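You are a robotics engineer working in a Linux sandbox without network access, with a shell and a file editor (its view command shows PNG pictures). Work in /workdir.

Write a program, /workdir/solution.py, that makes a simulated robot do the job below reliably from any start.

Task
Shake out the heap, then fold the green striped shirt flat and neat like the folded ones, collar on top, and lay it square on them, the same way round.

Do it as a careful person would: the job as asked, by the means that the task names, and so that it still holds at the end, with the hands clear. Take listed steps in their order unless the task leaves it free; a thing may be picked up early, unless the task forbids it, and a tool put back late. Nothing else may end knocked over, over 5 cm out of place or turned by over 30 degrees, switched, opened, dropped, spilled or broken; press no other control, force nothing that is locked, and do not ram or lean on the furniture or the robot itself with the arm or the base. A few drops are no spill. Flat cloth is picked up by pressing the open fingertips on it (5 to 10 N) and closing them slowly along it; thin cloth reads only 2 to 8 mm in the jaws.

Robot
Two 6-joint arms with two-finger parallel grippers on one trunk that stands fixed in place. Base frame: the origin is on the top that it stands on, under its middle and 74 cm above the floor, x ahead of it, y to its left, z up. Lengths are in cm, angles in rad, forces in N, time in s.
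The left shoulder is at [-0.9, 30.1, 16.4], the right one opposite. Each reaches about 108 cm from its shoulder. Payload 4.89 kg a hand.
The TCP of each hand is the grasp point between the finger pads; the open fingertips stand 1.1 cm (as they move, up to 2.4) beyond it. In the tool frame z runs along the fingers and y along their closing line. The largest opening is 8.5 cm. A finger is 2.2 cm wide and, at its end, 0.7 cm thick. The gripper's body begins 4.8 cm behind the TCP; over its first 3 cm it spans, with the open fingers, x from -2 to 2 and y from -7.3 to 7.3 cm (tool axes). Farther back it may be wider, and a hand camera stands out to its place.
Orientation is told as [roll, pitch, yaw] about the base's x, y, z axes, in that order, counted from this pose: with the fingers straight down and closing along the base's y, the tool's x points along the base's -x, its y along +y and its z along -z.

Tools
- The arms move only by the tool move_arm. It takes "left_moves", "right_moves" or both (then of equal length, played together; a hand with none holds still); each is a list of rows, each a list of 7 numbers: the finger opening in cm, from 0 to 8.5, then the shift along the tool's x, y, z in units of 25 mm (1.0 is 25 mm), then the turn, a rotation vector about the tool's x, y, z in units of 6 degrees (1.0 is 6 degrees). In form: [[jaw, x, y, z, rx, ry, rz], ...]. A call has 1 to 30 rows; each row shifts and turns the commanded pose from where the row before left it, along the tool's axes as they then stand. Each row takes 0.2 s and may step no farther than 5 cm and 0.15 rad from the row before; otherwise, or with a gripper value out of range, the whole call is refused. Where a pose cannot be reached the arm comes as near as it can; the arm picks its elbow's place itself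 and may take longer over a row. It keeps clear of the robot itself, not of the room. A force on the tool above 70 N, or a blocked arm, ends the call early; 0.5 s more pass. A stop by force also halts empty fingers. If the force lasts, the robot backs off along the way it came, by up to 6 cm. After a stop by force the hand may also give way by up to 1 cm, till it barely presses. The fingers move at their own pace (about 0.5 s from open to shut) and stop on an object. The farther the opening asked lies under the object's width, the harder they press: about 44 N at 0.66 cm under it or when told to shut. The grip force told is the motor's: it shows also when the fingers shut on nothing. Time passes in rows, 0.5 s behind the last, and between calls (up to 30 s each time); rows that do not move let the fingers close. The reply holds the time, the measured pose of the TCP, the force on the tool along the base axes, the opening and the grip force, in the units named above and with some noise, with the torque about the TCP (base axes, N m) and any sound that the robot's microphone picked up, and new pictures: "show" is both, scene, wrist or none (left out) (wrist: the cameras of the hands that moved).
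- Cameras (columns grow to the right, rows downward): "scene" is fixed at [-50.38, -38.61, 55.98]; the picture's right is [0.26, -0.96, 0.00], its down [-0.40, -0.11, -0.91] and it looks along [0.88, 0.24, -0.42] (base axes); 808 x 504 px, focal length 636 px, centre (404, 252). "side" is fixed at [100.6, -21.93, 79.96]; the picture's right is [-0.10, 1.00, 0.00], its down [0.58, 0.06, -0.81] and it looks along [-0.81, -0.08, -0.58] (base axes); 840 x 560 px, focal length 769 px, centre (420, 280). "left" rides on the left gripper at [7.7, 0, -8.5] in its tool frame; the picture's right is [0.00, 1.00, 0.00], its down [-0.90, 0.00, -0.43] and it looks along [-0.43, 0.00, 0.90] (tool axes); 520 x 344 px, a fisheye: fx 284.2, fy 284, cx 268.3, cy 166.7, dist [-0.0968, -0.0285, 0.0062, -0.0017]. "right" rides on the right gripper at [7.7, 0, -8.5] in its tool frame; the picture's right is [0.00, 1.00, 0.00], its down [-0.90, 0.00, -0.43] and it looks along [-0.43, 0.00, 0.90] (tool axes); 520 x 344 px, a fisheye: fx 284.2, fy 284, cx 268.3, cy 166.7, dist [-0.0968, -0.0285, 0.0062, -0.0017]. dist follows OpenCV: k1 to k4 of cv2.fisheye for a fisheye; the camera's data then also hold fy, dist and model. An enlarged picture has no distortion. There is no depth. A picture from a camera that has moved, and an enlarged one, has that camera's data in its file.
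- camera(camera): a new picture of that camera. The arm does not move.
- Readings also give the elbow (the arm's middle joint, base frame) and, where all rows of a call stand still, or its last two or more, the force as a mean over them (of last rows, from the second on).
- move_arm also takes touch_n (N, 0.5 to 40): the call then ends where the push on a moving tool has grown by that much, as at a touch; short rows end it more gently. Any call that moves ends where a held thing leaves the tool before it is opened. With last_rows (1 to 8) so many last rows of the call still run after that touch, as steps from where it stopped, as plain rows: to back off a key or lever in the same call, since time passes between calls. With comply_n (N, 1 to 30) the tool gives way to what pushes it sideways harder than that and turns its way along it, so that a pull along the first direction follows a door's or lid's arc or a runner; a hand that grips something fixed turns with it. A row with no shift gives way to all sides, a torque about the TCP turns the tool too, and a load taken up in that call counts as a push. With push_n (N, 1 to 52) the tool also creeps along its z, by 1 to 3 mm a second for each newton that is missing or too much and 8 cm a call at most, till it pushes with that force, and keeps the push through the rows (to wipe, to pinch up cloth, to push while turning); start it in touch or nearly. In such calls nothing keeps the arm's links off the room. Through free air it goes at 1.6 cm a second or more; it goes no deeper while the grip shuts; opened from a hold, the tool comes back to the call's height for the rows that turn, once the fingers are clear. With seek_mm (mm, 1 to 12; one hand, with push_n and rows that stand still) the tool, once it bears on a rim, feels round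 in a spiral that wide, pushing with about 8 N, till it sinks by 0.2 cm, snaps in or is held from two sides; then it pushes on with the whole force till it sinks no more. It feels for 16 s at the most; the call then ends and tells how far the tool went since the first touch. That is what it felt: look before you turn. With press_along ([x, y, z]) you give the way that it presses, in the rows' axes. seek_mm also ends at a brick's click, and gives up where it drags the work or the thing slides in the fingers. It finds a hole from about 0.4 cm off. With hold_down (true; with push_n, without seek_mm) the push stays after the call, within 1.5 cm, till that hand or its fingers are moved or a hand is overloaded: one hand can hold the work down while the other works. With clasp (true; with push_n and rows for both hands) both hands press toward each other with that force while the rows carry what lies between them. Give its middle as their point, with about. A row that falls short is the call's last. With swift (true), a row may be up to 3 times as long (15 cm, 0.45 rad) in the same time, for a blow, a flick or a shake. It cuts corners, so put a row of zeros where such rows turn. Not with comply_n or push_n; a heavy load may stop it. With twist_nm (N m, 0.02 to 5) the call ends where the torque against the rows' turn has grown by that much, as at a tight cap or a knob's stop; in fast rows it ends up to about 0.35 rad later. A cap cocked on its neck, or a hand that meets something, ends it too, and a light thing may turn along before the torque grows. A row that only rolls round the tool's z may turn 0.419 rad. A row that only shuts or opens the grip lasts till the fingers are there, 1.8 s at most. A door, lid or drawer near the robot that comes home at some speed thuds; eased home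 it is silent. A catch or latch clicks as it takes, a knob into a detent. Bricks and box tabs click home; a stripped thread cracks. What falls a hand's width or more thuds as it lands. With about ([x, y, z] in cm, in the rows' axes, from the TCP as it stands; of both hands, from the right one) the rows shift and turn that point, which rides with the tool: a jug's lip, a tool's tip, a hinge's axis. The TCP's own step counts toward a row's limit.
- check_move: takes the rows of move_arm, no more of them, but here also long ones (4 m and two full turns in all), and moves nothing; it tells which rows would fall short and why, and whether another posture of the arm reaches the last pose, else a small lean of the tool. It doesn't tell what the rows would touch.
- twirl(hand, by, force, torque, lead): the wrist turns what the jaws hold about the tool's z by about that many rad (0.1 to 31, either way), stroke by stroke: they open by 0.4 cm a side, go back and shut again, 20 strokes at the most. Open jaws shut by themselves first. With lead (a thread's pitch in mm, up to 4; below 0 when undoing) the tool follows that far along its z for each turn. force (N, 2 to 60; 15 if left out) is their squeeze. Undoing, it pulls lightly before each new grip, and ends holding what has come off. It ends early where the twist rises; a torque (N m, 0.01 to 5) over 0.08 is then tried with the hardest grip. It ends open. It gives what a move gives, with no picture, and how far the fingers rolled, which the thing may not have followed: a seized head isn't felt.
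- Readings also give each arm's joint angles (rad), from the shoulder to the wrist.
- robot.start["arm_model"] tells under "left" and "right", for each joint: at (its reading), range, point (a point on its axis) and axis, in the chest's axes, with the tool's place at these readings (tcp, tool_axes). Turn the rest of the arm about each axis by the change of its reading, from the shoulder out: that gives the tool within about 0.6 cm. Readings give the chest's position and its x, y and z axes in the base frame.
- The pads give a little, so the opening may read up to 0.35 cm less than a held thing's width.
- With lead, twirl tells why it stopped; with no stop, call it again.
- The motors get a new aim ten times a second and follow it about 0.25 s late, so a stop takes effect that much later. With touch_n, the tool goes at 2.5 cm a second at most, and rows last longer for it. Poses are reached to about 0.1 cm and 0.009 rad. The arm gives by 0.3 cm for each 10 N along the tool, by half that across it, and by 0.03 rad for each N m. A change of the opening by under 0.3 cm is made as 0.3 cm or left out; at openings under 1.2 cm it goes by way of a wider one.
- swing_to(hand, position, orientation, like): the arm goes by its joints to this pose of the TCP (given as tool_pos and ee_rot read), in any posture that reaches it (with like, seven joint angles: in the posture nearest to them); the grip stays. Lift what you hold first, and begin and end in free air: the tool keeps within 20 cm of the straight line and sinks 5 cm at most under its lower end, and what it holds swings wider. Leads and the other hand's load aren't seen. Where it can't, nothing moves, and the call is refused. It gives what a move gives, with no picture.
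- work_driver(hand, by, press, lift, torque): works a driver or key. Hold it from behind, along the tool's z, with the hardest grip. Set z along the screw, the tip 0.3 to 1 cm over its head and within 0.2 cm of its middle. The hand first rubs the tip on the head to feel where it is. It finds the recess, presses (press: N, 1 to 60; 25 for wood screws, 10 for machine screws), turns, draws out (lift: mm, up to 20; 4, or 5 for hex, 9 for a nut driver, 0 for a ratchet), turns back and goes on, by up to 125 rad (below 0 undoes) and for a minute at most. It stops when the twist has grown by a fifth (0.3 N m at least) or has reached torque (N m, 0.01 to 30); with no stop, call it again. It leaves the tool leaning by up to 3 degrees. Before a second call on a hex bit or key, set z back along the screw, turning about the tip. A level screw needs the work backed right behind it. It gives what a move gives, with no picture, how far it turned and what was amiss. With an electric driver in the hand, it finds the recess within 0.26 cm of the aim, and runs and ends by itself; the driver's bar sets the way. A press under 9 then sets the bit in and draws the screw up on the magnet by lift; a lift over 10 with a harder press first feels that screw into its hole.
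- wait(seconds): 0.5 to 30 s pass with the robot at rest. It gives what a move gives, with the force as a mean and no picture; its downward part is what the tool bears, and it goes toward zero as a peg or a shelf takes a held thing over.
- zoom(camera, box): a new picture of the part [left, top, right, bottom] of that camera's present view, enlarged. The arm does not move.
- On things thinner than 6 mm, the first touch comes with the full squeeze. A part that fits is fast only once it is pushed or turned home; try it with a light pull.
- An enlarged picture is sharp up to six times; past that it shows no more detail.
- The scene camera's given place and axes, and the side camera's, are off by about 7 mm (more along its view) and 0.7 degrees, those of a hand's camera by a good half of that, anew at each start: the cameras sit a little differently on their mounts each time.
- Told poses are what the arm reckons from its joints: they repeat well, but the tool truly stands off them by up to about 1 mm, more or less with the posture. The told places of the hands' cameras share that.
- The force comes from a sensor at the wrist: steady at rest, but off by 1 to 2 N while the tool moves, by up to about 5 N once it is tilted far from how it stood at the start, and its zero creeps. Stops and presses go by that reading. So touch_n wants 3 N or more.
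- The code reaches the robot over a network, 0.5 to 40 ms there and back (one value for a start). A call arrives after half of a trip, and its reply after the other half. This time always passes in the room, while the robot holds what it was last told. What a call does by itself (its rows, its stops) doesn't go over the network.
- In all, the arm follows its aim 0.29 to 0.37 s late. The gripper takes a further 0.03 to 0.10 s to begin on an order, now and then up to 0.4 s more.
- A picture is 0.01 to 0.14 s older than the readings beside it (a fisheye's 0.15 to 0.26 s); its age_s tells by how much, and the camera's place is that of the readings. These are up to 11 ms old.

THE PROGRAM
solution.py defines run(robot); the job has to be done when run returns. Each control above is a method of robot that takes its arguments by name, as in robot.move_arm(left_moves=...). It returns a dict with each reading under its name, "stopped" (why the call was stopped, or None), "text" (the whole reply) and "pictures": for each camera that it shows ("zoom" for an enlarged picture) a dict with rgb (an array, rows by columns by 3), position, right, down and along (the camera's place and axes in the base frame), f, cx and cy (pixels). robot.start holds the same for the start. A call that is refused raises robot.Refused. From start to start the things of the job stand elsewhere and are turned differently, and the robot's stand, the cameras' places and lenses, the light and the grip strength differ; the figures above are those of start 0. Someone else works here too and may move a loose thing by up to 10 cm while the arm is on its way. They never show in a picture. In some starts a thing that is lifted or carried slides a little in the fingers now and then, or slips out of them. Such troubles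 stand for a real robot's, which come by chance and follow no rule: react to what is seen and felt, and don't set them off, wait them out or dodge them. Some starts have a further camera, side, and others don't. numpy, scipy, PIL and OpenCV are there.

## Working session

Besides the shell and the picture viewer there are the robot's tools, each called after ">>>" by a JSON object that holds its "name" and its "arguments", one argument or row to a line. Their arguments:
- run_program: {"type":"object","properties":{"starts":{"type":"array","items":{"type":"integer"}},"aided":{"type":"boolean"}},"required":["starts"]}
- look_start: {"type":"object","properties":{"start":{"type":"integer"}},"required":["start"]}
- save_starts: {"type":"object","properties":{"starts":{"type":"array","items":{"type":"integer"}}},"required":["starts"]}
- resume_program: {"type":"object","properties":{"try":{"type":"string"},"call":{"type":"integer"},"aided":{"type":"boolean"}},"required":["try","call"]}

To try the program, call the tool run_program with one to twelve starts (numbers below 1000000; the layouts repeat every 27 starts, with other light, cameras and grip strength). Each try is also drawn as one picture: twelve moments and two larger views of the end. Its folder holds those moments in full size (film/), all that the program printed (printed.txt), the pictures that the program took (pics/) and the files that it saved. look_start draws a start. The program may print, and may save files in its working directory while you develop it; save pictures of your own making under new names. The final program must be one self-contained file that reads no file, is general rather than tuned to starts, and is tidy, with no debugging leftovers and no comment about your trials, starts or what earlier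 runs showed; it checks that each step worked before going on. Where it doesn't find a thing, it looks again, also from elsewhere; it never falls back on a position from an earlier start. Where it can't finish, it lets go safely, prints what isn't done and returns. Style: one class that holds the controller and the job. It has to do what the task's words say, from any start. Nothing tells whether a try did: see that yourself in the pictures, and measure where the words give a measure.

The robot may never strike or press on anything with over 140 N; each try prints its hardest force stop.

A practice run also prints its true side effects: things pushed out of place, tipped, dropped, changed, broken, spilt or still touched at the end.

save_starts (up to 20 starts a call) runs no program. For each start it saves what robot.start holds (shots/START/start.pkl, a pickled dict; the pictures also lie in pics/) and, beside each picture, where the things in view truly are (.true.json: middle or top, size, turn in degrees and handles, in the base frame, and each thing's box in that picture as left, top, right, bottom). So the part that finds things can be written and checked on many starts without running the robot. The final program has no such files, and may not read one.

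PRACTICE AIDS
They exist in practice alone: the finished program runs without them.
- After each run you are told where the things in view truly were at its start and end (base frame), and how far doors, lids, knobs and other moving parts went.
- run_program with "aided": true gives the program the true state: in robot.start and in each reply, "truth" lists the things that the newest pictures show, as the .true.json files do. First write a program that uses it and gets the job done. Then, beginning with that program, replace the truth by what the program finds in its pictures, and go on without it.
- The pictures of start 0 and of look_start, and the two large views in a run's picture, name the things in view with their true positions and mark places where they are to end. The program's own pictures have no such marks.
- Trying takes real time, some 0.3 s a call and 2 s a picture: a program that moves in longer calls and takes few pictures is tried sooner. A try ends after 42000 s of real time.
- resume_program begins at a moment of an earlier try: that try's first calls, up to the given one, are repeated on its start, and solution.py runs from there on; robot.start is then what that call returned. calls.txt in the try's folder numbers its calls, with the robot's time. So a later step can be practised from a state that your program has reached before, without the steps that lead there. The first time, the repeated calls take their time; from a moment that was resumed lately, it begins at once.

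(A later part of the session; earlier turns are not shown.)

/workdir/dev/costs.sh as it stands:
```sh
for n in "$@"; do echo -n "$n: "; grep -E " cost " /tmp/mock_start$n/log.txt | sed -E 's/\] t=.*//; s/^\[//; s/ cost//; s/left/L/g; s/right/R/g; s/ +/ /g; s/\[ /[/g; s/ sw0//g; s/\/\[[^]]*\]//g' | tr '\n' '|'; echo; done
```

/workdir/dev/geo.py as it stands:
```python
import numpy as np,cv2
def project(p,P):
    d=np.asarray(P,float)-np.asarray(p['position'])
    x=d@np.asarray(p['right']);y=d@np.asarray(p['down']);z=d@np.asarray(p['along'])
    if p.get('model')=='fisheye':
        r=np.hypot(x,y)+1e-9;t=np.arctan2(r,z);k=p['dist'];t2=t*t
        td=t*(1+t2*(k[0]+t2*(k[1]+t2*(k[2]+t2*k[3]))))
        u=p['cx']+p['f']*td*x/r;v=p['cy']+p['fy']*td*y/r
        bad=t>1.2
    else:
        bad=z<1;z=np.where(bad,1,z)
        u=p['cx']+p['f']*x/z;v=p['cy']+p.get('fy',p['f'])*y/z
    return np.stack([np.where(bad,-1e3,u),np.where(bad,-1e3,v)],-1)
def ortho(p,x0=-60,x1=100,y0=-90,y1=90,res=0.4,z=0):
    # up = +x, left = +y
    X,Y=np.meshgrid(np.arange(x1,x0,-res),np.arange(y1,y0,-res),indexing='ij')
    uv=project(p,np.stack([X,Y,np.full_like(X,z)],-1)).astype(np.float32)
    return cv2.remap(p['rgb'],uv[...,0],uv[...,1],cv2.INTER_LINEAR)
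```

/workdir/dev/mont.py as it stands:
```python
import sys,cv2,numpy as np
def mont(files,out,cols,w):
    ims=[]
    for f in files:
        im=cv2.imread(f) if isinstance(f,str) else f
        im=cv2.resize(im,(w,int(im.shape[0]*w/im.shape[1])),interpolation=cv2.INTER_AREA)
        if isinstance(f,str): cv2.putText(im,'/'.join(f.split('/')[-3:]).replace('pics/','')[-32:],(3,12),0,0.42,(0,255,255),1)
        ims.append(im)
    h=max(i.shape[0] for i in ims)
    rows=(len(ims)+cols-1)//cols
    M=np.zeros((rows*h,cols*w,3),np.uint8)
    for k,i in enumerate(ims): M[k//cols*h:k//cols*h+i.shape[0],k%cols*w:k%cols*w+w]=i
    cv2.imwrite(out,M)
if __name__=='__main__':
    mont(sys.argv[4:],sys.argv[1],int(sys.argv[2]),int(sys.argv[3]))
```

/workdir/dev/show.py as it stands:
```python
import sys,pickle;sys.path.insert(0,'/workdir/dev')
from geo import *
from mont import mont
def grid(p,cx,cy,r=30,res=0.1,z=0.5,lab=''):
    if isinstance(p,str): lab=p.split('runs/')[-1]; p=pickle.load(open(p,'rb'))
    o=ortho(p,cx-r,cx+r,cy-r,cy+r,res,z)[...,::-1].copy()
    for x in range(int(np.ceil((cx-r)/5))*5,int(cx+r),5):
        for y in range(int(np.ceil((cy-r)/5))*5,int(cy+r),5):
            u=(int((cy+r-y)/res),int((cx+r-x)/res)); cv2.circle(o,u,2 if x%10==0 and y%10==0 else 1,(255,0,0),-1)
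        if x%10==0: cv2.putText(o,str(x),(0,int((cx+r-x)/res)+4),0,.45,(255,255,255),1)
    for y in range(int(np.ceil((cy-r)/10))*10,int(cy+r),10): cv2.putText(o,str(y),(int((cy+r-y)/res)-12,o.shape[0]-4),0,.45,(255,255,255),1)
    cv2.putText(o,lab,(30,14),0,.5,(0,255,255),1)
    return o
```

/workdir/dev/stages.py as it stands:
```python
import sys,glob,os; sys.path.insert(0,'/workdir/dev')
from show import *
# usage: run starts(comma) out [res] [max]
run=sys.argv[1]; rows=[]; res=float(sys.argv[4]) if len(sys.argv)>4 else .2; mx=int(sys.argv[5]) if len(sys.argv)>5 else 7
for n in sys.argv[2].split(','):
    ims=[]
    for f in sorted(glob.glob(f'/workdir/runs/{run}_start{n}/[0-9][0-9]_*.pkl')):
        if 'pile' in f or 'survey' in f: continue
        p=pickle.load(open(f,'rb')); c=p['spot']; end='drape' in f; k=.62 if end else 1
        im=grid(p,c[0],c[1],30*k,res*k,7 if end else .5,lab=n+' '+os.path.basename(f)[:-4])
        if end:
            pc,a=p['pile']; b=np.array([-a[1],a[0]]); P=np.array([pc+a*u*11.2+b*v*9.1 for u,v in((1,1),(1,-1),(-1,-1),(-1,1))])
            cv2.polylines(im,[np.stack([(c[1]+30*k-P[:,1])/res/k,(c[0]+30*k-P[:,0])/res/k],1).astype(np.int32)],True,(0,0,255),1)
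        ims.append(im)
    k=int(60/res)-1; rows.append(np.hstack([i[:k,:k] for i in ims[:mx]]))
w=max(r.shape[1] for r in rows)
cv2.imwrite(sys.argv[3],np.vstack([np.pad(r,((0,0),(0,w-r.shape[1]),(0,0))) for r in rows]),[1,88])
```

```bash
cd /workdir; python dev/ends.py 018 14,10,12 /tmp/e.jpg 2; python dev/stages.py 018 14,10,12,16,2 /tmp/s.jpg .25 7; cat runs/018_start14/printed.txt | head -40; cut -d'|' -f1 runs/018_start14/log.txt | cut -c1-220
```

```text
[look survey] t=6 r=24 
[shake cost 0.5 left sw0 [0 0]/[ 0 15] right sw0 [0 0]/[-15 -14]] t=6 r=27 
[push] t=14 r=83 l:[34.  -6.8  2.5] w=3.48 g=0 F=[0 0 4] r:[ 50.7 -18.9   2.8] w=3.52 g=0 F=[0 0 2] 
[push] t=16 r=117 l:[34.  -6.8  2.5] w=3.48 g=1 F=[1 0 7] r:[ 50.7 -18.9   2.6] w=3.52 g=0 F=[ 0 -1  5] 
[shut True] t=17 r=168 l:[33.8 -6.6  2.6] w=0.44 g=42 F=[ 0 -2  8] r:[ 50.5 -18.7   2.7] w=0.4 g=10 F=[ 2 -1  4] 
[stretch] t=23 r=331 l:[32.4  8.8 47.3] w=0.44 g=42 F=[1 0 0] r:[ 60.  -18.7  47.4] w=0.4 g=9 F=[0 0 0] 
[hang] t=24 r=370 l:[32.3  9.  47.4] w=0.44 g=42 F=[0 0 0] r:[ 59.9 -18.6  47.4] w=0.4 g=10 F=[0 0 0] 
[laid] t=29 r=475 l:[  9.6 -13.9   3.7] w=0.44 g=42 F=[0 0 0] r:[ 36.6 -42.7   3.7] w=0.4 g=9 F=[0 0 0] 
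[free] t=30 r=498 
[look shake] t=34 r=511 
[seen flat 0.67/0.65 area 956 [[-16.2, 15.6], [-19.9, 16.4], None] u [ 0.7 30.1]] t=34 r=512 
[spread cost 1.1 right sw0 [0 0]/[-15   0] left sw0 [0 0]/[-15   0]] t=34 r=515 
[push] t=44 r=562 l:[32.1 -2.3  2.6] w=2.96 g=1 F=[-1  1  4] r:[ 51.6 -20.    2.9] w=3.04 g=0 F=[1 1 1] 
[push] t=46 r=586 l:[32.1 -2.3  2.6] w=2.96 g=1 F=[-1  1  6] r:[ 51.6 -20.    2.6] w=3.04 g=0 F=[1 0 3] 
[push] t=47 r=612 l:[32.1 -2.3  2.6] w=2.96 g=1 F=[-1  1  6] r:[ 51.6 -20.    2.6] w=3.04 g=0 F=[1 0 6] 
[shut True] t=48 r=641 l:[33.  -3.   2.6] w=0.48 g=10 F=[-1  2  6] r:[ 50.8 -19.2   2.6] w=0.32 g=14 F=[1 0 4] 
[hang] t=54 r=745 l:[ 12.5 -20.4  52.3] w=0.48 g=8 F=[1 0 0] r:[ 26.2 -42.   51.9] w=0.32 g=14 F=[0 0 1] 
[laid] t=59 r=841 l:[52.6  2.8  3.7] w=0.48 g=10 F=[ 0 -1  0] r:[ 65.7 -20.1   3.7] w=0.32 g=13 F=[0 0 1] 
[free] t=61 r=862 
[look spread] t=64 r=873 
[seen flat 0.93/0.80 area 1396 [[-14.9, 15.5], [-15.9, 16.1], [-23.8, 17.4]] u [ 0.1 42.9]] t=64 r=874 
[halve cost 0.3 right sw0 [0 0]/[  0 -15] left sw0 [0 0]/[  0 -15]] t=64 r=876 
[push] t=74 r=923 l:[35.8 -8.2  2.5] w=3.56 g=0 F=[0 1 4] r:[ 48.1 -28.8   2.6] w=3.48 g=0 F=[1 0 3] 
[push] t=75 r=949 l:[35.9 -8.2  2.5] w=3.56 g=0 F=[-1  2  5] r:[ 48.1 -28.8   2.5] w=3.48 g=1 F=[0 0 6] 
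[shut True] t=77 r=990 l:[35.7 -8.   2.6] w=0.36 g=42 F=[0 0 6] r:[ 48.  -28.5   2.6] w=0.4 g=6 F=[ 1 -1  6] 
[hang] t=81 r=1109 l:[ 23.1 -26.1  29.1] w=0.36 g=42 F=[1 1 0] r:[ 43.8 -38.   29.2] w=0.4 g=5 F=[1 0 0] 
[laid] t=84 r=1226 l:[35.7 -3.9  3.7] w=0.36 g=42 F=[0 0 0] r:[ 56.5 -15.9   3.7] w=0.4 g=4 F=[ 1 -1  2] 
[free] t=86 r=1251 
[look halve] t=89 r=1261 
[seen halved 0.50/0.95 area 785 [None, [-16.2, 16.1], [-19.9, 20.9]] u [20.2 43.3]] t=89 r=1262 
[look pile] t=92 r=1273 
[pile [17.6 14. ] -153.1] t=92 r=1273 
[drape cost 1.9 left sw0 [15  0]/[ 0 45] right sw0 [0 0]/[ 0 15]] t=92 r=1274 
[push] t=101 r=1324 l:[ 53.  -16.5   2.5] w=5.56 g=2 F=[1 2 8] r:[ 45.4 -29.7   2.5] w=5.56 g=0 F=[1 0 3] 
[push] t=102 r=1355 l:[ 53.  -16.5   2.5] w=5.56 g=2 F=[1 2 8] r:[ 45.4 -29.6   2.4] w=5.56 g=2 F=[ 2 -1  7] 
[shut True] t=104 r=1411 l:[ 53.1 -16.4   2.9] w=0.8 g=11 F=[-2 -2 12] r:[ 45.3 -29.8   2.8] w=0.76 g=13 F=[ 1  4 14] 
[hang] t=110 r=1562 l:[27.4 14.4 40.1] w=0.76 g=11 F=[ 0  0 -1] r:[13.5  7.6 40.1] w=0.72 g=10 F=[1 1 0] 
[key 2] t=112 r=1612 l:[25.  19.4 30. ] w=0.76 g=11 F=[0 0 0] r:[10.8 12.9 30.2] w=0.72 g=11 F=[1 0 0] 
[key 3] t=113 r=1674 l:[21.5 24.8 22.4] w=0.72 g=10 F=[ 0  0 -1] r:[ 7.6 19.  22.7] w=0.72 g=11 F=[2 0 0] 
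[key 4] t=115 r=1736 l:[25.2 17.6 14.9] w=0.72 g=10 F=[ 1  1 -2] r:[11.4 11.8 15.6] w=0.72 g=10 F=[0 0 1] 
[laid] t=117 r=1786 l:[28.8 10.5  8.6] w=0.72 g=11 F=[ 0  1 -1] r:[14.9  4.7  9. ] w=0.72 g=10 F=[0 1 0] 
[free] t=118 r=1825 
[look drape] t=123 r=1836 
```

View /tmp/e.jpg

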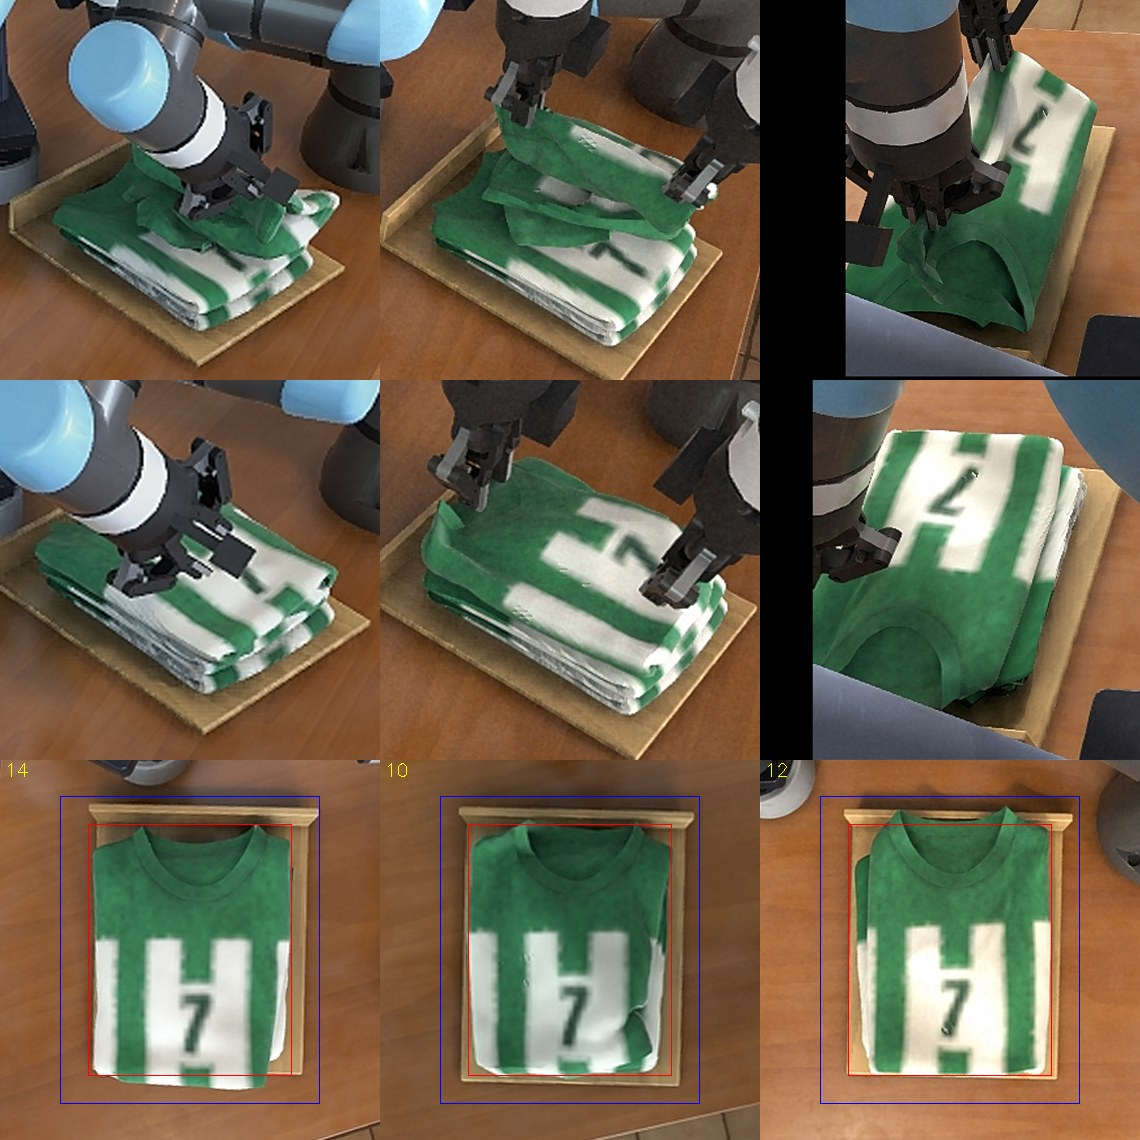

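View /tmp/s.jpg

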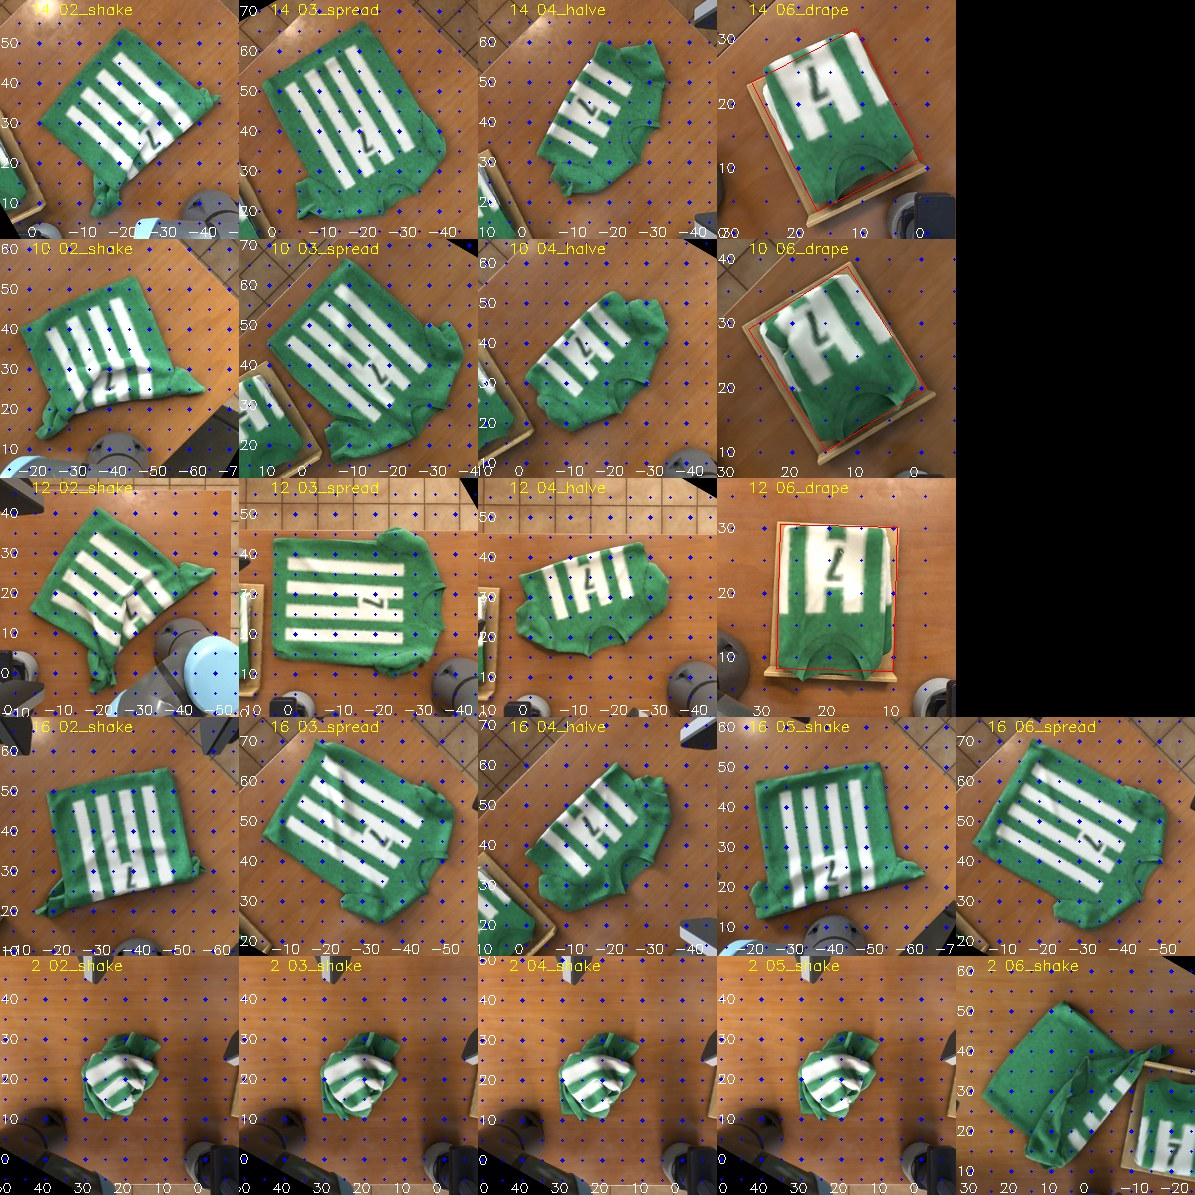

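View /workdir/dev/m1.jpg

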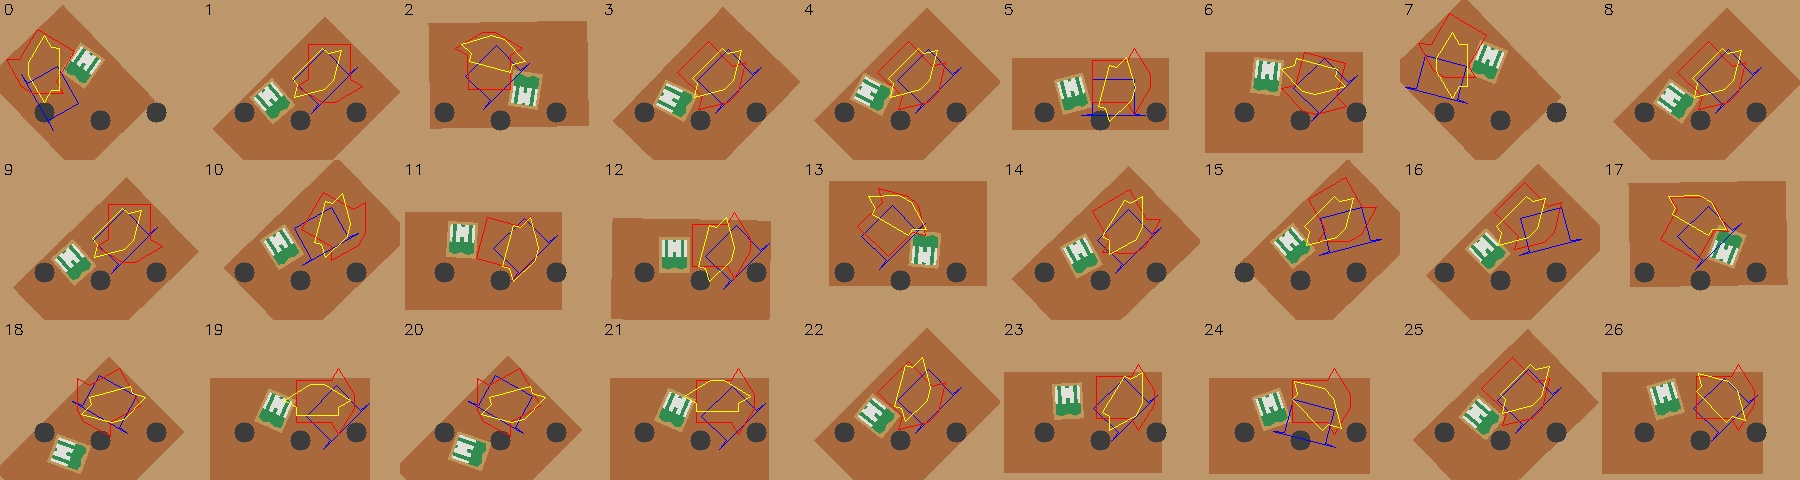

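```bash
cd /workdir; bash dev/costs.sh $(seq 0 26); cat runs/018_start14/printed.txt; tail -3 runs/018_start14/log.txt | cut -c1-600; cut -d'|' -f1 runs/018_start19/log.txt | cut -c1-200; cut -d'|' -f1 runs/018_start2/log.txt | cut -c1-200 | grep -v push
```

```text
0: shake 19.2 R sw90 [0 45] L [30 0]|spread 6.9 R [-30 0] L [0 0]|halve 1.7 R [0 0] L [0 0]|drape 1.0 R [15 0] L [0 0]|
1: shake 1.0 L [15 0] R [0 0]|spread 2.1 R [0 0] L [0 0]|halve 0.3 R [0 0] L [0 0]|drape 4.0 L [15 0] R [0 0]|
2: shake 6.4 L [-30 0] R [-30 0]|spread 0.8 R [0 0] L [0 0]|halve 0.2 L [0 0] R [0 0]|drape 1.8 L [15 0] R [0 0]|
3: shake 1.1 L [15 0] R [0 0]|spread 1.2 R [0 0] L [0 0]|halve 0.2 R [0 0] L [0 0]|drape 2.6 L [15 0] R [0 0]|
4: shake 1.1 R [15 0] L [0 0]|spread 1.2 R [0 0] L [0 0]|halve 0.2 R [0 0] L [0 0]|drape 2.2 L [15 0] R [0 0]|
5: shake 4.5 L [15 0] R sw-45 [11 11]|spread 5.4 R [-15 0] L [0 0]|halve 2.4 L [15 0] R [15 0]|drape 1.9 L [15 0] R [0 0]|
6: shake 2.1 L [15 0] R [0 0]|spread 1.4 R [0 0] L [0 0]|halve 0.9 R [-15 0] L [0 0]|drape 1.5 R [15 0] L [0 0]|
7: shake 14.3 L [0 0] R sw-45 [30 30]|spread 1.4 R [0 0] L [0 0]|halve 1.3 R [0 0] L [0 0]|drape 0.9 R [15 0] L [0 0]|
8: shake 1.1 L [15 0] R [0 0]|spread 1.2 R [0 0] L [0 0]|halve 0.3 R [0 0] L [0 0]|drape 2.6 L [15 0] R [0 0]|
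9: shake 1.0 L [15 0] R [0 0]|spread 2.1 R [0 0] L [0 0]|halve 0.3 R [0 0] L [0 0]|drape 3.5 L [15 0] R [0 0]|
10: shake 0.9 L [15 0] R [0 0]|spread 1.6 R [0 0] L [0 0]|halve 0.4 R [0 0] L [0 0]|drape 0.8 L [15 0] R [0 0]|
11: shake 2.1 L [15 0] R [0 0]|spread 2.2 L [-15 0] R [0 0]|halve 2.7 L [15 0] R [15 0]|drape 3.5 L [15 0] R [0 0]|
12: shake 5.0 R [0 0] L [-30 0]|spread 3.9 R [0 0] L [0 0]|halve 2.4 L [15 0] R [15 0]|drape 3.0 L [15 0] R [0 0]|
13: shake 6.4 L sw45 [-21 21] R [-15 0]|spread 0.7 R [0 0] L [0 0]|halve 0.3 L [0 0] R [0 0]|drape 1.8 L [15 0] R [0 0]|
14: shake 1.0 L [15 0] R [0 0]|spread 1.2 R [0 0] L [0 0]|halve 0.2 R [0 0] L [0 0]|drape 1.8 L [15 0] R [0 0]|
15: shake 1.0 L [15 0] R [0 0]|spread 1.3 R [0 0] L [0 0]|halve 0.2 R [0 0] L [0 0]|drape 1.1 L [15 0] R [0 0]|
16: shake 1.1 L [15 0] R [0 0]|spread 1.1 R [0 0] L [0 0]|halve 0.2 R [0 0] L [0 0]|drape 1.0 L [15 0] R [0 0]|
17: shake 7.4 L [-30 0] R [-30 0]|spread 0.7 R [0 0] L [0 0]|halve 0.2 L [0 0] R [0 0]|drape 1.5 L [15 0] R [0 0]|
18: shake 5.0 L sw45 [-21 21] R [-15 0]|spread 0.7 R [0 0] L [0 0]|halve 1.8 R [-15 0] L [0 0]|drape 9.6 R [30 0] L [0 0]|
19: shake 13.8 R sw45 [30 -30] L [-15 0]|spread 2.7 R [0 0] L [0 0]|halve 2.5 L [0 0] R [15 0]|drape 3.3 R sw20 [14 -5] L [0 0]|
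20: shake 3.1 R [30 0] L [15 0]|spread 0.7 R [0 0] L [0 0]|halve 1.8 R [-15 0] L [0 0]|drape 8.7 R [30 0] L [0 0]|
21: shake 2.4 L [15 0] R [0 0]|spread 3.1 R [0 0] L [0 0]|halve 2.0 L [0 0] R [15 0]|drape 2.4 R [15 0] L [0 0]|
22: shake 1.1 L [15 0] R [0 0]|spread 1.2 R [0 0] L [0 0]|halve 0.2 R [0 0] L [0 0]|drape 1.5 L [15 0] R [0 0]|
23: shake 2.2 L [15 0] R [0 0]|spread 1.3 R [0 0] L [0 0]|halve 1.7 L [0 0] R [0 0]|drape 2.6 L [15 0] R [0 0]|
24: shake 5.6 L [30 0] R [30 0]|spread 7.3 R [-30 0] L [0 0]|halve 1.6 L [0 0] R [0 0]|drape 1.7 L [15 0] R [0 0]|
25: shake 1.2 R [15 0] L [0 0]|spread 1.5 R [0 0] L [0 0]|halve 0.3 R [0 0] L [0 0]|drape 1.1 L [15 0] R [0 0]|
26: shake 2.1 L [15 0] R [0 0]|spread 1.3 R [0 0] L [0 0]|halve 1.5 L [0 0] R [15 0]|drape 1.2 L [15 0] R [0 0]|
[laid] t=117 r=1786 l:[28.8 10.5  8.6] w=0.72 g=11 F=[ 0  1 -1] r:[14.9  4.7  9. ] w=0.72 g=10 F=[0 1 0] | own [[11.6, 8.3, 5.7], [14.3, 9.9, 5.1], [17.4, 11.0, 5.7], [14.4, 16.9, 6.2]] neck [8.4, 9.9, 5.5] open 0.25 top 9.2
[free] t=118 r=1825 | own [[11.9, 8.8, 5.4], [14.3, 10.0, 5.1], [17.4, 11.1, 5.7], [14.4, 17.1, 6.2]] neck [8.5, 10.3, 5.2] open 0.27 top 8.9
[look drape] t=123 r=1836 | own [[11.9, 8.8, 5.4], [14.3, 10.0, 5.1], [17.4, 11.1, 5.7], [14.4, 17.1, 6.2]] neck [8.5, 10.3, 5.2] open 0.27 top 8.9
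[look survey] t=8 r=53 
[shake cost 12.6 left sw-45 [11 11]/[  0 -21] right sw-45 [21 21]/[-31 -11]] t=8 r=60 
[push] t=22 r=146 l:[ 13.8 -13.8   3.1] w=3.48 g=0 F=[ 0 -1  1] r:[ 22.7 -31.6   3. ] w=3.52 g=0 F=[2 0 5] 
[push] t=23 r=182 l:[ 13.8 -14.    2.7] w=3.48 g=1 F=[1 0 3] r:[ 22.7 -31.6   3. ] w=3.56 g=0 F=[2 1 6] 
[push] t=25 r=221 l:[ 13.8 -14.    2.6] w=3.52 g=1 F=[1 0 6] r:[ 22.7 -31.6   3. ] w=3.56 g=0 F=[2 1 6] 
[shut True] t=26 r=285 l:[ 13.9 -13.7   2.8] w=0.35 g=9 F=[ 0 -2  6] r:[ 22.6 -31.9   3.1] w=0.33 g=20 F=[0 1 4] 
[stretch] t=32 r=436 l:[20.4  2.9 47.4] w=0.35 g=8 F=[1 0 0] r:[ 47.9 -24.6  47.4] w=0.29 g=19 F=[0 1 0] 
[hang] t=34 r=473 l:[20.4  3.  47.4] w=0.35 g=8 F=[0 0 0] r:[ 47.9 -24.6  47.4] w=0.29 g=19 F=[0 1 0] 
[SHORT None ] t=38 r=556 l:[  1.7 -15.6   8.4] w=0.35 g=8 F=[0 0 1] r:[ 28.2 -45.6   6.7] w=0.29 g=19 F=[0 1 1] 
[laid] t=39 r=585 l:[ -3.6 -21.    3.7] w=0.35 g=9 F=[0 1 1] r:[ 25.1 -49.2   3.5] w=0.29 g=19 F=[0 2 1] 
[free] t=41 r=611 
[look survey] t=6 r=24 
[shake cost 11.7 left sw-45 [-30 -30]/[-11  11] right sw0 [0 0]/[0 0]] t=6 r=33 
[shut False] t=27 r=297 l:[13.5 26.9  3.6] w=0.0 g=28 F=[ 0 -4  4] r:[27.9 13.7  2.7] w=0.32 g=35 F=[-1  2  6] 
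[laid] t=27 r=297 l:[13.5 26.9  3.6] w=0.0 g=28 F=[ 0 -4  4] r:[27.9 13.7  2.7] w=0.32 g=35 F=[-1  2  6] 
[look shake] t=32 r=355 
[seen halved 0.21/0.39 area 284  u [19.  41.6]] t=32 r=356 
[shake cost 13.5 left sw90 [  0 -45]/[0 0] right sw0 [0 0]/[0 0]] t=32 r=361 
[shut False] t=51 r=576 l:[12.3 26.8  3.6] w=0.0 g=26 F=[-1 -5  3] r:[29.8 17.9  2.6] w=0.32 g=35 F=[-2  0  6] 
[laid] t=51 r=576 l:[12.3 26.8  3.6] w=0.0 g=26 F=[-1 -5  3] r:[29.8 17.9  2.6] w=0.32 g=35 F=[-2  0  6] 
[look shake] t=56 r=623 
[seen halved 0.22/0.41 area 293  u [19.2 41.9]] t=56 r=624 
[shake cost 11.6 left sw-45 [-30 -30]/[-11  11] right sw0 [0 0]/[0 0]] t=56 r=629 
[shut False] t=75 r=835 l:[13.7 27.2  3.6] w=0.0 g=26 F=[ 0 -4  4] r:[28.1 13.3  2.6] w=0.32 g=35 F=[0 2 6] 
[laid] t=75 r=835 l:[13.7 27.2  3.6] w=0.0 g=26 F=[ 0 -4  4] r:[28.1 13.3  2.6] w=0.32 g=35 F=[0 2 6] 
[look shake] t=80 r=884 
[seen halved 0.22/0.41 area 292  u [19.  41.9]] t=80 r=884 
[shake cost 13.5 left sw90 [  0 -45]/[0 0] right sw0 [0 0]/[0 0]] t=80 r=890 
[shut False] t=98 r=1159 l:[12.3 26.8  3.8] w=0.0 g=28 F=[-1 -5  4] r:[29.8 17.8  2.7] w=0.44 g=10 F=[-1  1  5] 
[laid] t=98 r=1159 l:[12.3 26.8  3.8] w=0.0 g=28 F=[-1 -5  4] r:[29.8 17.8  2.7] w=0.44 g=10 F=[-1  1  5] 
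[look shake] t=104 r=1226 
[seen halved 0.22/0.41 area 296  u [19.  41.6]] t=104 r=1227 
[shake cost 8.4 right sw-45 [-21 -21]/[-41  -3] left sw0 [-15   0]/[-15   0]] t=104 r=1232 
[shut True] t=121 r=1402 l:[28.4 12.8  2.8] w=0.36 g=15 F=[1 0 4] r:[13.6 27.5  3. ] w=0.2 g=6 F=[-1  2  7] 
[stretch] t=127 r=1524 l:[62.4  5.7 47.3] w=0.32 g=15 F=[-1  0 -1] r:[35.6 30.9 46.1] w=0.2 g=6 F=[-4 -1  2] 
[hang] t=129 r=1557 l:[62.5  5.8 47.4] w=0.32 g=15 F=[ 0 -1 -1] r:[35.6 30.9 46.2] w=0.2 g=6 F=[-4 -1  2] 
[laid] t=133 r=1642 l:[ 40.1 -18.4   3.7] w=0.32 g=14 F=[0 2 1] r:[13.1  8.3  3.3] w=0.2 g=6 F=[-2  0  0] 
[free] t=135 r=1696 
[look shake] t=138 r=1713 
[seen halved 0.30/0.60 area 943  u [25.2 54.2]] t=138 r=1714 
[spread cost 1.1 right sw0 [0 0]/[15  0] left sw0 [0 0]/[15  0]] t=138 r=1717 
[shut True] t=153 r=1826 l:[31.2 25.1  2.6] w=0.36 g=10 F=[-2  1  6] r:[49.8  9.8  2.6] w=0.36 g=6 F=[ 0 -2  7] 
[hang] t=157 r=1905 l:[45.5 39.8 52.1] w=0.36 g=9 F=[ 1  0 -1] r:[67.6 25.2 51.2] w=0.36 g=6 F=[-3 -1  2] 
[laid] t=162 r=1977 l:[22.1 -0.7  3.9] w=0.36 g=9 F=[ 0 -2  1] r:[ 45.  -13.5   3.6] w=0.36 g=6 F=[-1  0  1] 
[free] t=164 r=1995 
```

```bash
cd /workdir; cat dev/why.py | head -40; python - <<'E'
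import json,numpy as np
L=json.load(open('dev/layouts.json'))
for n in range(27):
    l=L[str(n)]; C=np.array(l['heap']['own_corners'])[:,:2]
    print(n,'sleeves',C[2].round(),C[3].round(),'pile',np.round(l['seen_pile'][0]),round(np.degrees(np.arctan2(*l['seen_pile'][1][::-1]))),'rL',np.linalg.norm(C[2:]-(6,42),axis=1).round(),'rR',np.linalg.norm(C[2:]-(6,-42),axis=1).round())
E
ls runs/005_start0 runs/005_start7 runs/012_start18; cat dev/show.py | head -40
```

```text
import sys; __name__='x'
exec(open('/workdir/dev/sim.py').read())
def why(s,t):
    lay=np.array([(t.style.swivels[0],1),(t.style.swivels[0],-1)])
    for hands in itertools.permutations(HANDS,2):
        out=[];W=[]
        for k,h in enumerate(hands):
            c=s.choices(h,t,k,lay)
            if c is None:
                R=tool_axes(t.azimuth[:,None],TILTS[:,0],TILTS[:,1]); q,g=inverse(h,t.points[:,k,None]-2.4*R[...,2],R); g[:2,~CAN_PINCH]=-9
                out.append(f'{h} unreachable keys {np.nonzero(~(g>0).any(1))[0]}'); continue
            w=cheapest(c); W.append((c,w)); bad=np.nonzero((c.cost>BARRED/2).all(2).all(0))[0]
            out.append(f'{h} {w.cost:.0f} {[(int(b),*t.points[b,k].round().astype(int).tolist()) for b in bad] or ""}')
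        if len(W)==2 and max(w.cost for c,w in W)<500:
            bad=[]
            for n in range(len(t.points)):
                L=[c.links[:,n][c.cost[:,n]<500] for c,w in W]; g=mutual_gap(L[0][:,None],L[1][None]).max()
                if g<0: bad.append((n,round(float(g),1)))
            p=s.plan_with(t,dict.fromkeys(hands,lay)); out.append(f'mutual {bad} plan {p and round(p.cost,1)}')
        print('    ',' | '.join(out),'of',len(t.points),'hang',t.hang)
def setup(n):
    m=Sim(n); s=ShirtFolder(m); s.table=m.table; s.pile=m.pile; return s
0 sleeves [15. -6.] [ 12. -26.] pile [40. 13.] 145 rL [49. 69.] rR [37. 17.]
1 sleeves [ 28. -12.] [ 48. -17.] pile [14. 20.] -139 rL [58. 72.] rR [37. 49.]
2 sleeves [29. 13.] [15. 28.] pile [ 22. -19.] -8 rL [37. 16.] rR [60. 71.]
3 sleeves [ 34. -14.] [ 54. -19.] pile [14. 18.] -116 rL [63. 78.] rR [40. 54.]
4 sleeves [30. -6.] [50. -8.] pile [19. 20.] -117 rL [53. 66.] rR [43. 56.]
5 sleeves [ 21. -15.] [ 28. -35.] pile [19. 20.] -165 rL [59. 80.] rR [31. 23.]
6 sleeves [24. -3.] [ 36. -20.] pile [32. 24.] 173 rL [49. 69.] rR [43. 37.]
7 sleeves [21. -4.] [ 13. -23.] pile [43.  9.] 158 rL [48. 65.] rR [41. 21.]
8 sleeves [ 28. -10.] [ 48. -16.] pile [14. 18.] -125 rL [56. 71.] rR [39. 49.]
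9 sleeves [32. -9.] [ 48. -21.] pile [13. 19.] -139 rL [57. 76.] rR [42. 47.]
10 sleeves [ 36. -16.] [ 52. -29.] pile [24. 13.] -147 rL [66. 85.] rR [40. 48.]
11 sleeves [22. -8.] [ 32. -26.] pile [30. 28.] 176 rL [53. 73.] rR [37. 31.]
12 sleeves [ 16. -14.] [ 28. -30.] pile [19. 19.] 180 rL [57. 75.] rR [30. 26.]
13 sleeves [27. 10.] [14. 26.] pile [ 22. -19.] -5 rL [38. 18.] rR [56. 69.]
14 sleeves [34. -6.] [ 50. -19.] pile [18. 14.] -152 rL [55. 75.] rR [45. 49.]
15 sleeves [ 49. -22.] [ 67. -32.] pile [25.  5.] -140 rL [77. 95.] rR [47. 61.]
16 sleeves [ 41. -23.] [ 60. -31.] pile [21.  9.] -136 rL [74. 91.] rR [40. 55.]
17 sleeves [18.  7.] [ 5. 23.] pile [ 25. -20.] -21 rL [37. 19.] rR [50. 65.]
18 sleeves [12.  5.] [29. -5.] pile [-11.  23.] -110 rL [37. 53.] rR [47. 44.]
19 sleeves [ 13. -13.] [ 21. -32.] pile [22. 18.] 156 rL [56. 76.] rR [29. 18.]
20 sleeves [16.  0.] [36. -3.] pile [-9. 22.] -109 rL [43. 54.] rR [43. 49.]
21 sleeves [ 22. -15.] [ 34. -32.] pile [22. 18.] 157 rL [59. 79.] rR [32. 30.]
22 sleeves [ 39. -14.] [ 60. -16.] pile [18. 17.] -128 rL [65. 79.] rR [44. 60.]
23 sleeves [24. -4.] [ 38. -19.] pile [29. 24.] -177 rL [49. 68.] rR [42. 39.]
24 sleeves [ 22. -13.] [ 29. -32.] pile [23. 21.] -161 rL [57. 78.] rR [33. 25.]
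25 sleeves [ 40. -11.] [ 60. -17.] pile [17. 13.] -130 rL [63. 80.] rR [47. 60.]
26 sleeves [26. -0.] [ 30. -20.] pile [30. 25.] -164 rL [47. 67.] rR [47. 32.]
runs/005_start0:
calls.txt
film
film.png
left_fish.pkl
left_wide.pkl
pics
printed.txt
right_fish.pkl
right_wide.pkl
solution.py
state.pkl

runs/005_start7:
calls.txt
film
film.png
left_fish.pkl
left_wide.pkl
pics
printed.txt
right_fish.pkl
right_wide.pkl
solution.py
state.pkl

runs/012_start18:
01_pile.pkl
02_survey.pkl
03_shake.pkl
04_spread.pkl
05_tuck.pkl
06_tuck.pkl
07_pile.pkl
08_stack.pkl
calls.txt
film
film.png
log.txt
pics
printed.txt
solution.py
import sys,pickle;sys.path.insert(0,'/workdir/dev')
from geo import *
from mont import mont
def grid(p,cx,cy,r=30,res=0.1,z=0.5,lab=''):
    if isinstance(p,str): lab=p.split('runs/')[-1]; p=pickle.load(open(p,'rb'))
    o=ortho(p,cx-r,cx+r,cy-r,cy+r,res,z)[...,::-1].copy()
    for x in range(int(np.ceil((cx-r)/5))*5,int(cx+r),5):
        for y in range(int(np.ceil((cy-r)/5))*5,int(cy+r),5):
            u=(int((cy+r-y)/res),int((cx+r-x)/res)); cv2.circle(o,u,2 if x%10==0 and y%10==0 else 1,(255,0,0),-1)
        if x%10==0: cv2.putText(o,str(x),(0,int((cx+r-x)/res)+4),0,.45,(255,255,255),1)
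    for y in range(int(np.ceil((cy-r)/10))*10,int(cy+r),10): cv2.putText(o,str(y),(int((cy+r-y)/res)-12,o.shape[0]-4),0,.45,(255,255,255),1)
    cv2.putText(o,lab,(30,14),0,.5,(0,255,255),1)
    return o
```

```bash
cd /workdir; for r in 012_start2 012_start19 012_start18 012_start12; do echo $r; cut -d'|' -f1 runs/$r/log.txt | grep -E "cost|shut" | head -3| cut -c1-200; done; grep -h " cost " -A4 runs/01[2-8]_*/log.txt | cut -d'|' -f1 | grep -E "^\[shake cost|^\[spread cost|shut" | grep -A1 -E "\[ *-?(2[0-9]|3[0-9]|4[0-9]) +-?[0-9]+\]/" | cut -c1-190 | head -40
```

```text
012_start2
[shake cost 4.0 left sw0 [-30   0]/[0 0] right sw0 [-15   0]/[0 0]] t=6 r=31 
[shut True] t=22 r=287 l:[13.8 28.2  2.8] w=0.28 g=35 F=[1 0 3] r:[28.2 13.3  2.9] w=0.32 g=35 F=[-2  1  8] 
[spread cost 1.0 right sw0 [0 0]/[ 0 30] left sw0 [0 0]/[ 0 15]] t=42 r=713 
012_start19
[shake cost 6.5 left sw0 [0 0]/[ 0 15] right sw-45 [21 21]/[11 11]] t=7 r=62 
[shut True] t=21 r=232 l:[ 13.5 -14.1   2.8] w=0.44 g=12 F=[ 0 -1  5] r:[ 22.6 -31.8   3.2] w=0.33 g=16 F=[1 0 2] 
[spread cost 13.9 left sw30 [13 -7]/[13 -7] right sw-30 [-38 -21]/[20 -5]] t=38 r=647 
012_start18
[shake cost 3.4 left sw-45 [11 11]/[0 0] right sw0 [0 0]/[  0 -15]] t=10 r=48 
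[shut True] t=28 r=229 l:[11.5  4.9  2.8] w=0.36 g=29 F=[ 1 -2  9] r:[30.3 -5.3  2.8] w=0.33 g=39 F=[-2  1  7] 
[spread cost 1.8 right sw0 [0 0]/[-15   0] left sw0 [0 0]/[0 0]] t=49 r=725 
012_start12
[shake cost 2.7 right sw0 [0 0]/[15 14] left sw0 [-15   0]/[  0 -15]] t=7 r=29 
[shut True] t=19 r=225 l:[ 29.1 -30.5   2.6] w=0.29 g=39 F=[3 0 4] r:[ 16.2 -15.2   2.7] w=0.4 g=39 F=[-2  0  7] 
[spread cost 2.7 right sw0 [0 0]/[-30   0] left sw0 [-15   0]/[-15   0]] t=43 r=780 
[shake cost 10.9 left sw0 [0 0]/[-15  43] right sw0 [45  0]/[-30 -13]] t=98 r=1481 
[shut True] t=115 r=1637 l:[36.9  3.4  2.6] w=0.32 g=40 F=[-1 -2  6] r:[ 16.8 -32.    2.6] w=0.32 g=38 F=[-1 -2 16] 
--
[shake cost 3.5 left sw0 [0 0]/[-15   0] right sw0 [30  0]/[-30 -13]] t=169 r=2565 
[shut True] t=187 r=2679 l:[43.7  3.9  2.6] w=0.36 g=38 F=[ 0 -2  6] r:[ 25.9 -33.7   2.8] w=0.36 g=9 F=[-1 -2 11] 
--
[shake cost 6.5 left sw0 [0 0]/[ 0 15] right sw-45 [21 21]/[11 11]] t=7 r=62 
[shut True] t=21 r=232 l:[ 13.5 -14.1   2.8] w=0.44 g=12 F=[ 0 -1  5] r:[ 22.6 -31.8   3.2] w=0.33 g=16 F=[1 0 2] 
[spread cost 13.9 left sw30 [13 -7]/[13 -7] right sw-30 [-38 -21]/[20 -5]] t=38 r=647 
[shut True] t=58 r=823 l:[15.4 -1.2  2.8] w=0.33 g=48 F=[1 1 6] r:[  9.3 -24.8   2.6] w=0.33 g=22 F=[ 1 -1  3] 
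--
[shake cost 4.2 left sw0 [0 0]/[ 0 15] right sw0 [30  0]/[ 0 15]] t=101 r=1435 
[shut True] t=114 r=1581 l:[35.4 -1.8  2.8] w=0.4 g=10 F=[-1 -2  6] r:[ 31.6 -39.5   3.4] w=0.44 g=48 F=[0 1 5] 
[shake cost 5.3 left sw0 [0 0]/[-15  43] right sw0 [30  0]/[-15  29]] t=131 r=1887 
[shut True] t=144 r=2016 l:[41.2  2.4  2.6] w=0.44 g=16 F=[-2  0  7] r:[  3.7 -20.3   2.8] w=0.33 g=30 F=[0 1 1] 
--
[shake cost 4.0 left sw0 [-30   0]/[0 0] right sw0 [-15   0]/[0 0]] t=6 r=31 
[spread cost 1.0 right sw0 [0 0]/[ 0 30] left sw0 [0 0]/[ 0 15]] t=42 r=713 
--
[shake cost 12.6 left sw-45 [11 11]/[  0 -21] right sw-45 [21 21]/[-31 -11]] t=8 r=60 
[shut True] t=26 r=285 l:[ 13.9 -13.7   2.8] w=0.35 g=9 F=[ 0 -2  6] r:[ 22.6 -31.9   3.1] w=0.33 g=20 F=[0 1 4] 
[shake cost 11.7 left sw-45 [-30 -30]/[-11  11] right sw0 [0 0]/[0 0]] t=6 r=33 
[shake cost 13.5 left sw90 [  0 -45]/[0 0] right sw0 [0 0]/[0 0]] t=32 r=361 
[shake cost 11.6 left sw-45 [-30 -30]/[-11  11] right sw0 [0 0]/[0 0]] t=56 r=629 
[shake cost 13.5 left sw90 [  0 -45]/[0 0] right sw0 [0 0]/[0 0]] t=80 r=890 
[shake cost 8.4 right sw-45 [-21 -21]/[-41  -3] left sw0 [-15   0]/[-15   0]] t=104 r=1232 
[shut True] t=121 r=1402 l:[28.4 12.8  2.8] w=0.36 g=15 F=[1 0 4] r:[13.6 27.5  3. ] w=0.2 g=6 F=[-1  2  7] 
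```

```bash
cd /workdir; python dev/ends.py 018 14,10,12 /tmp/e.jpg 5
```

```text
(no output)
```

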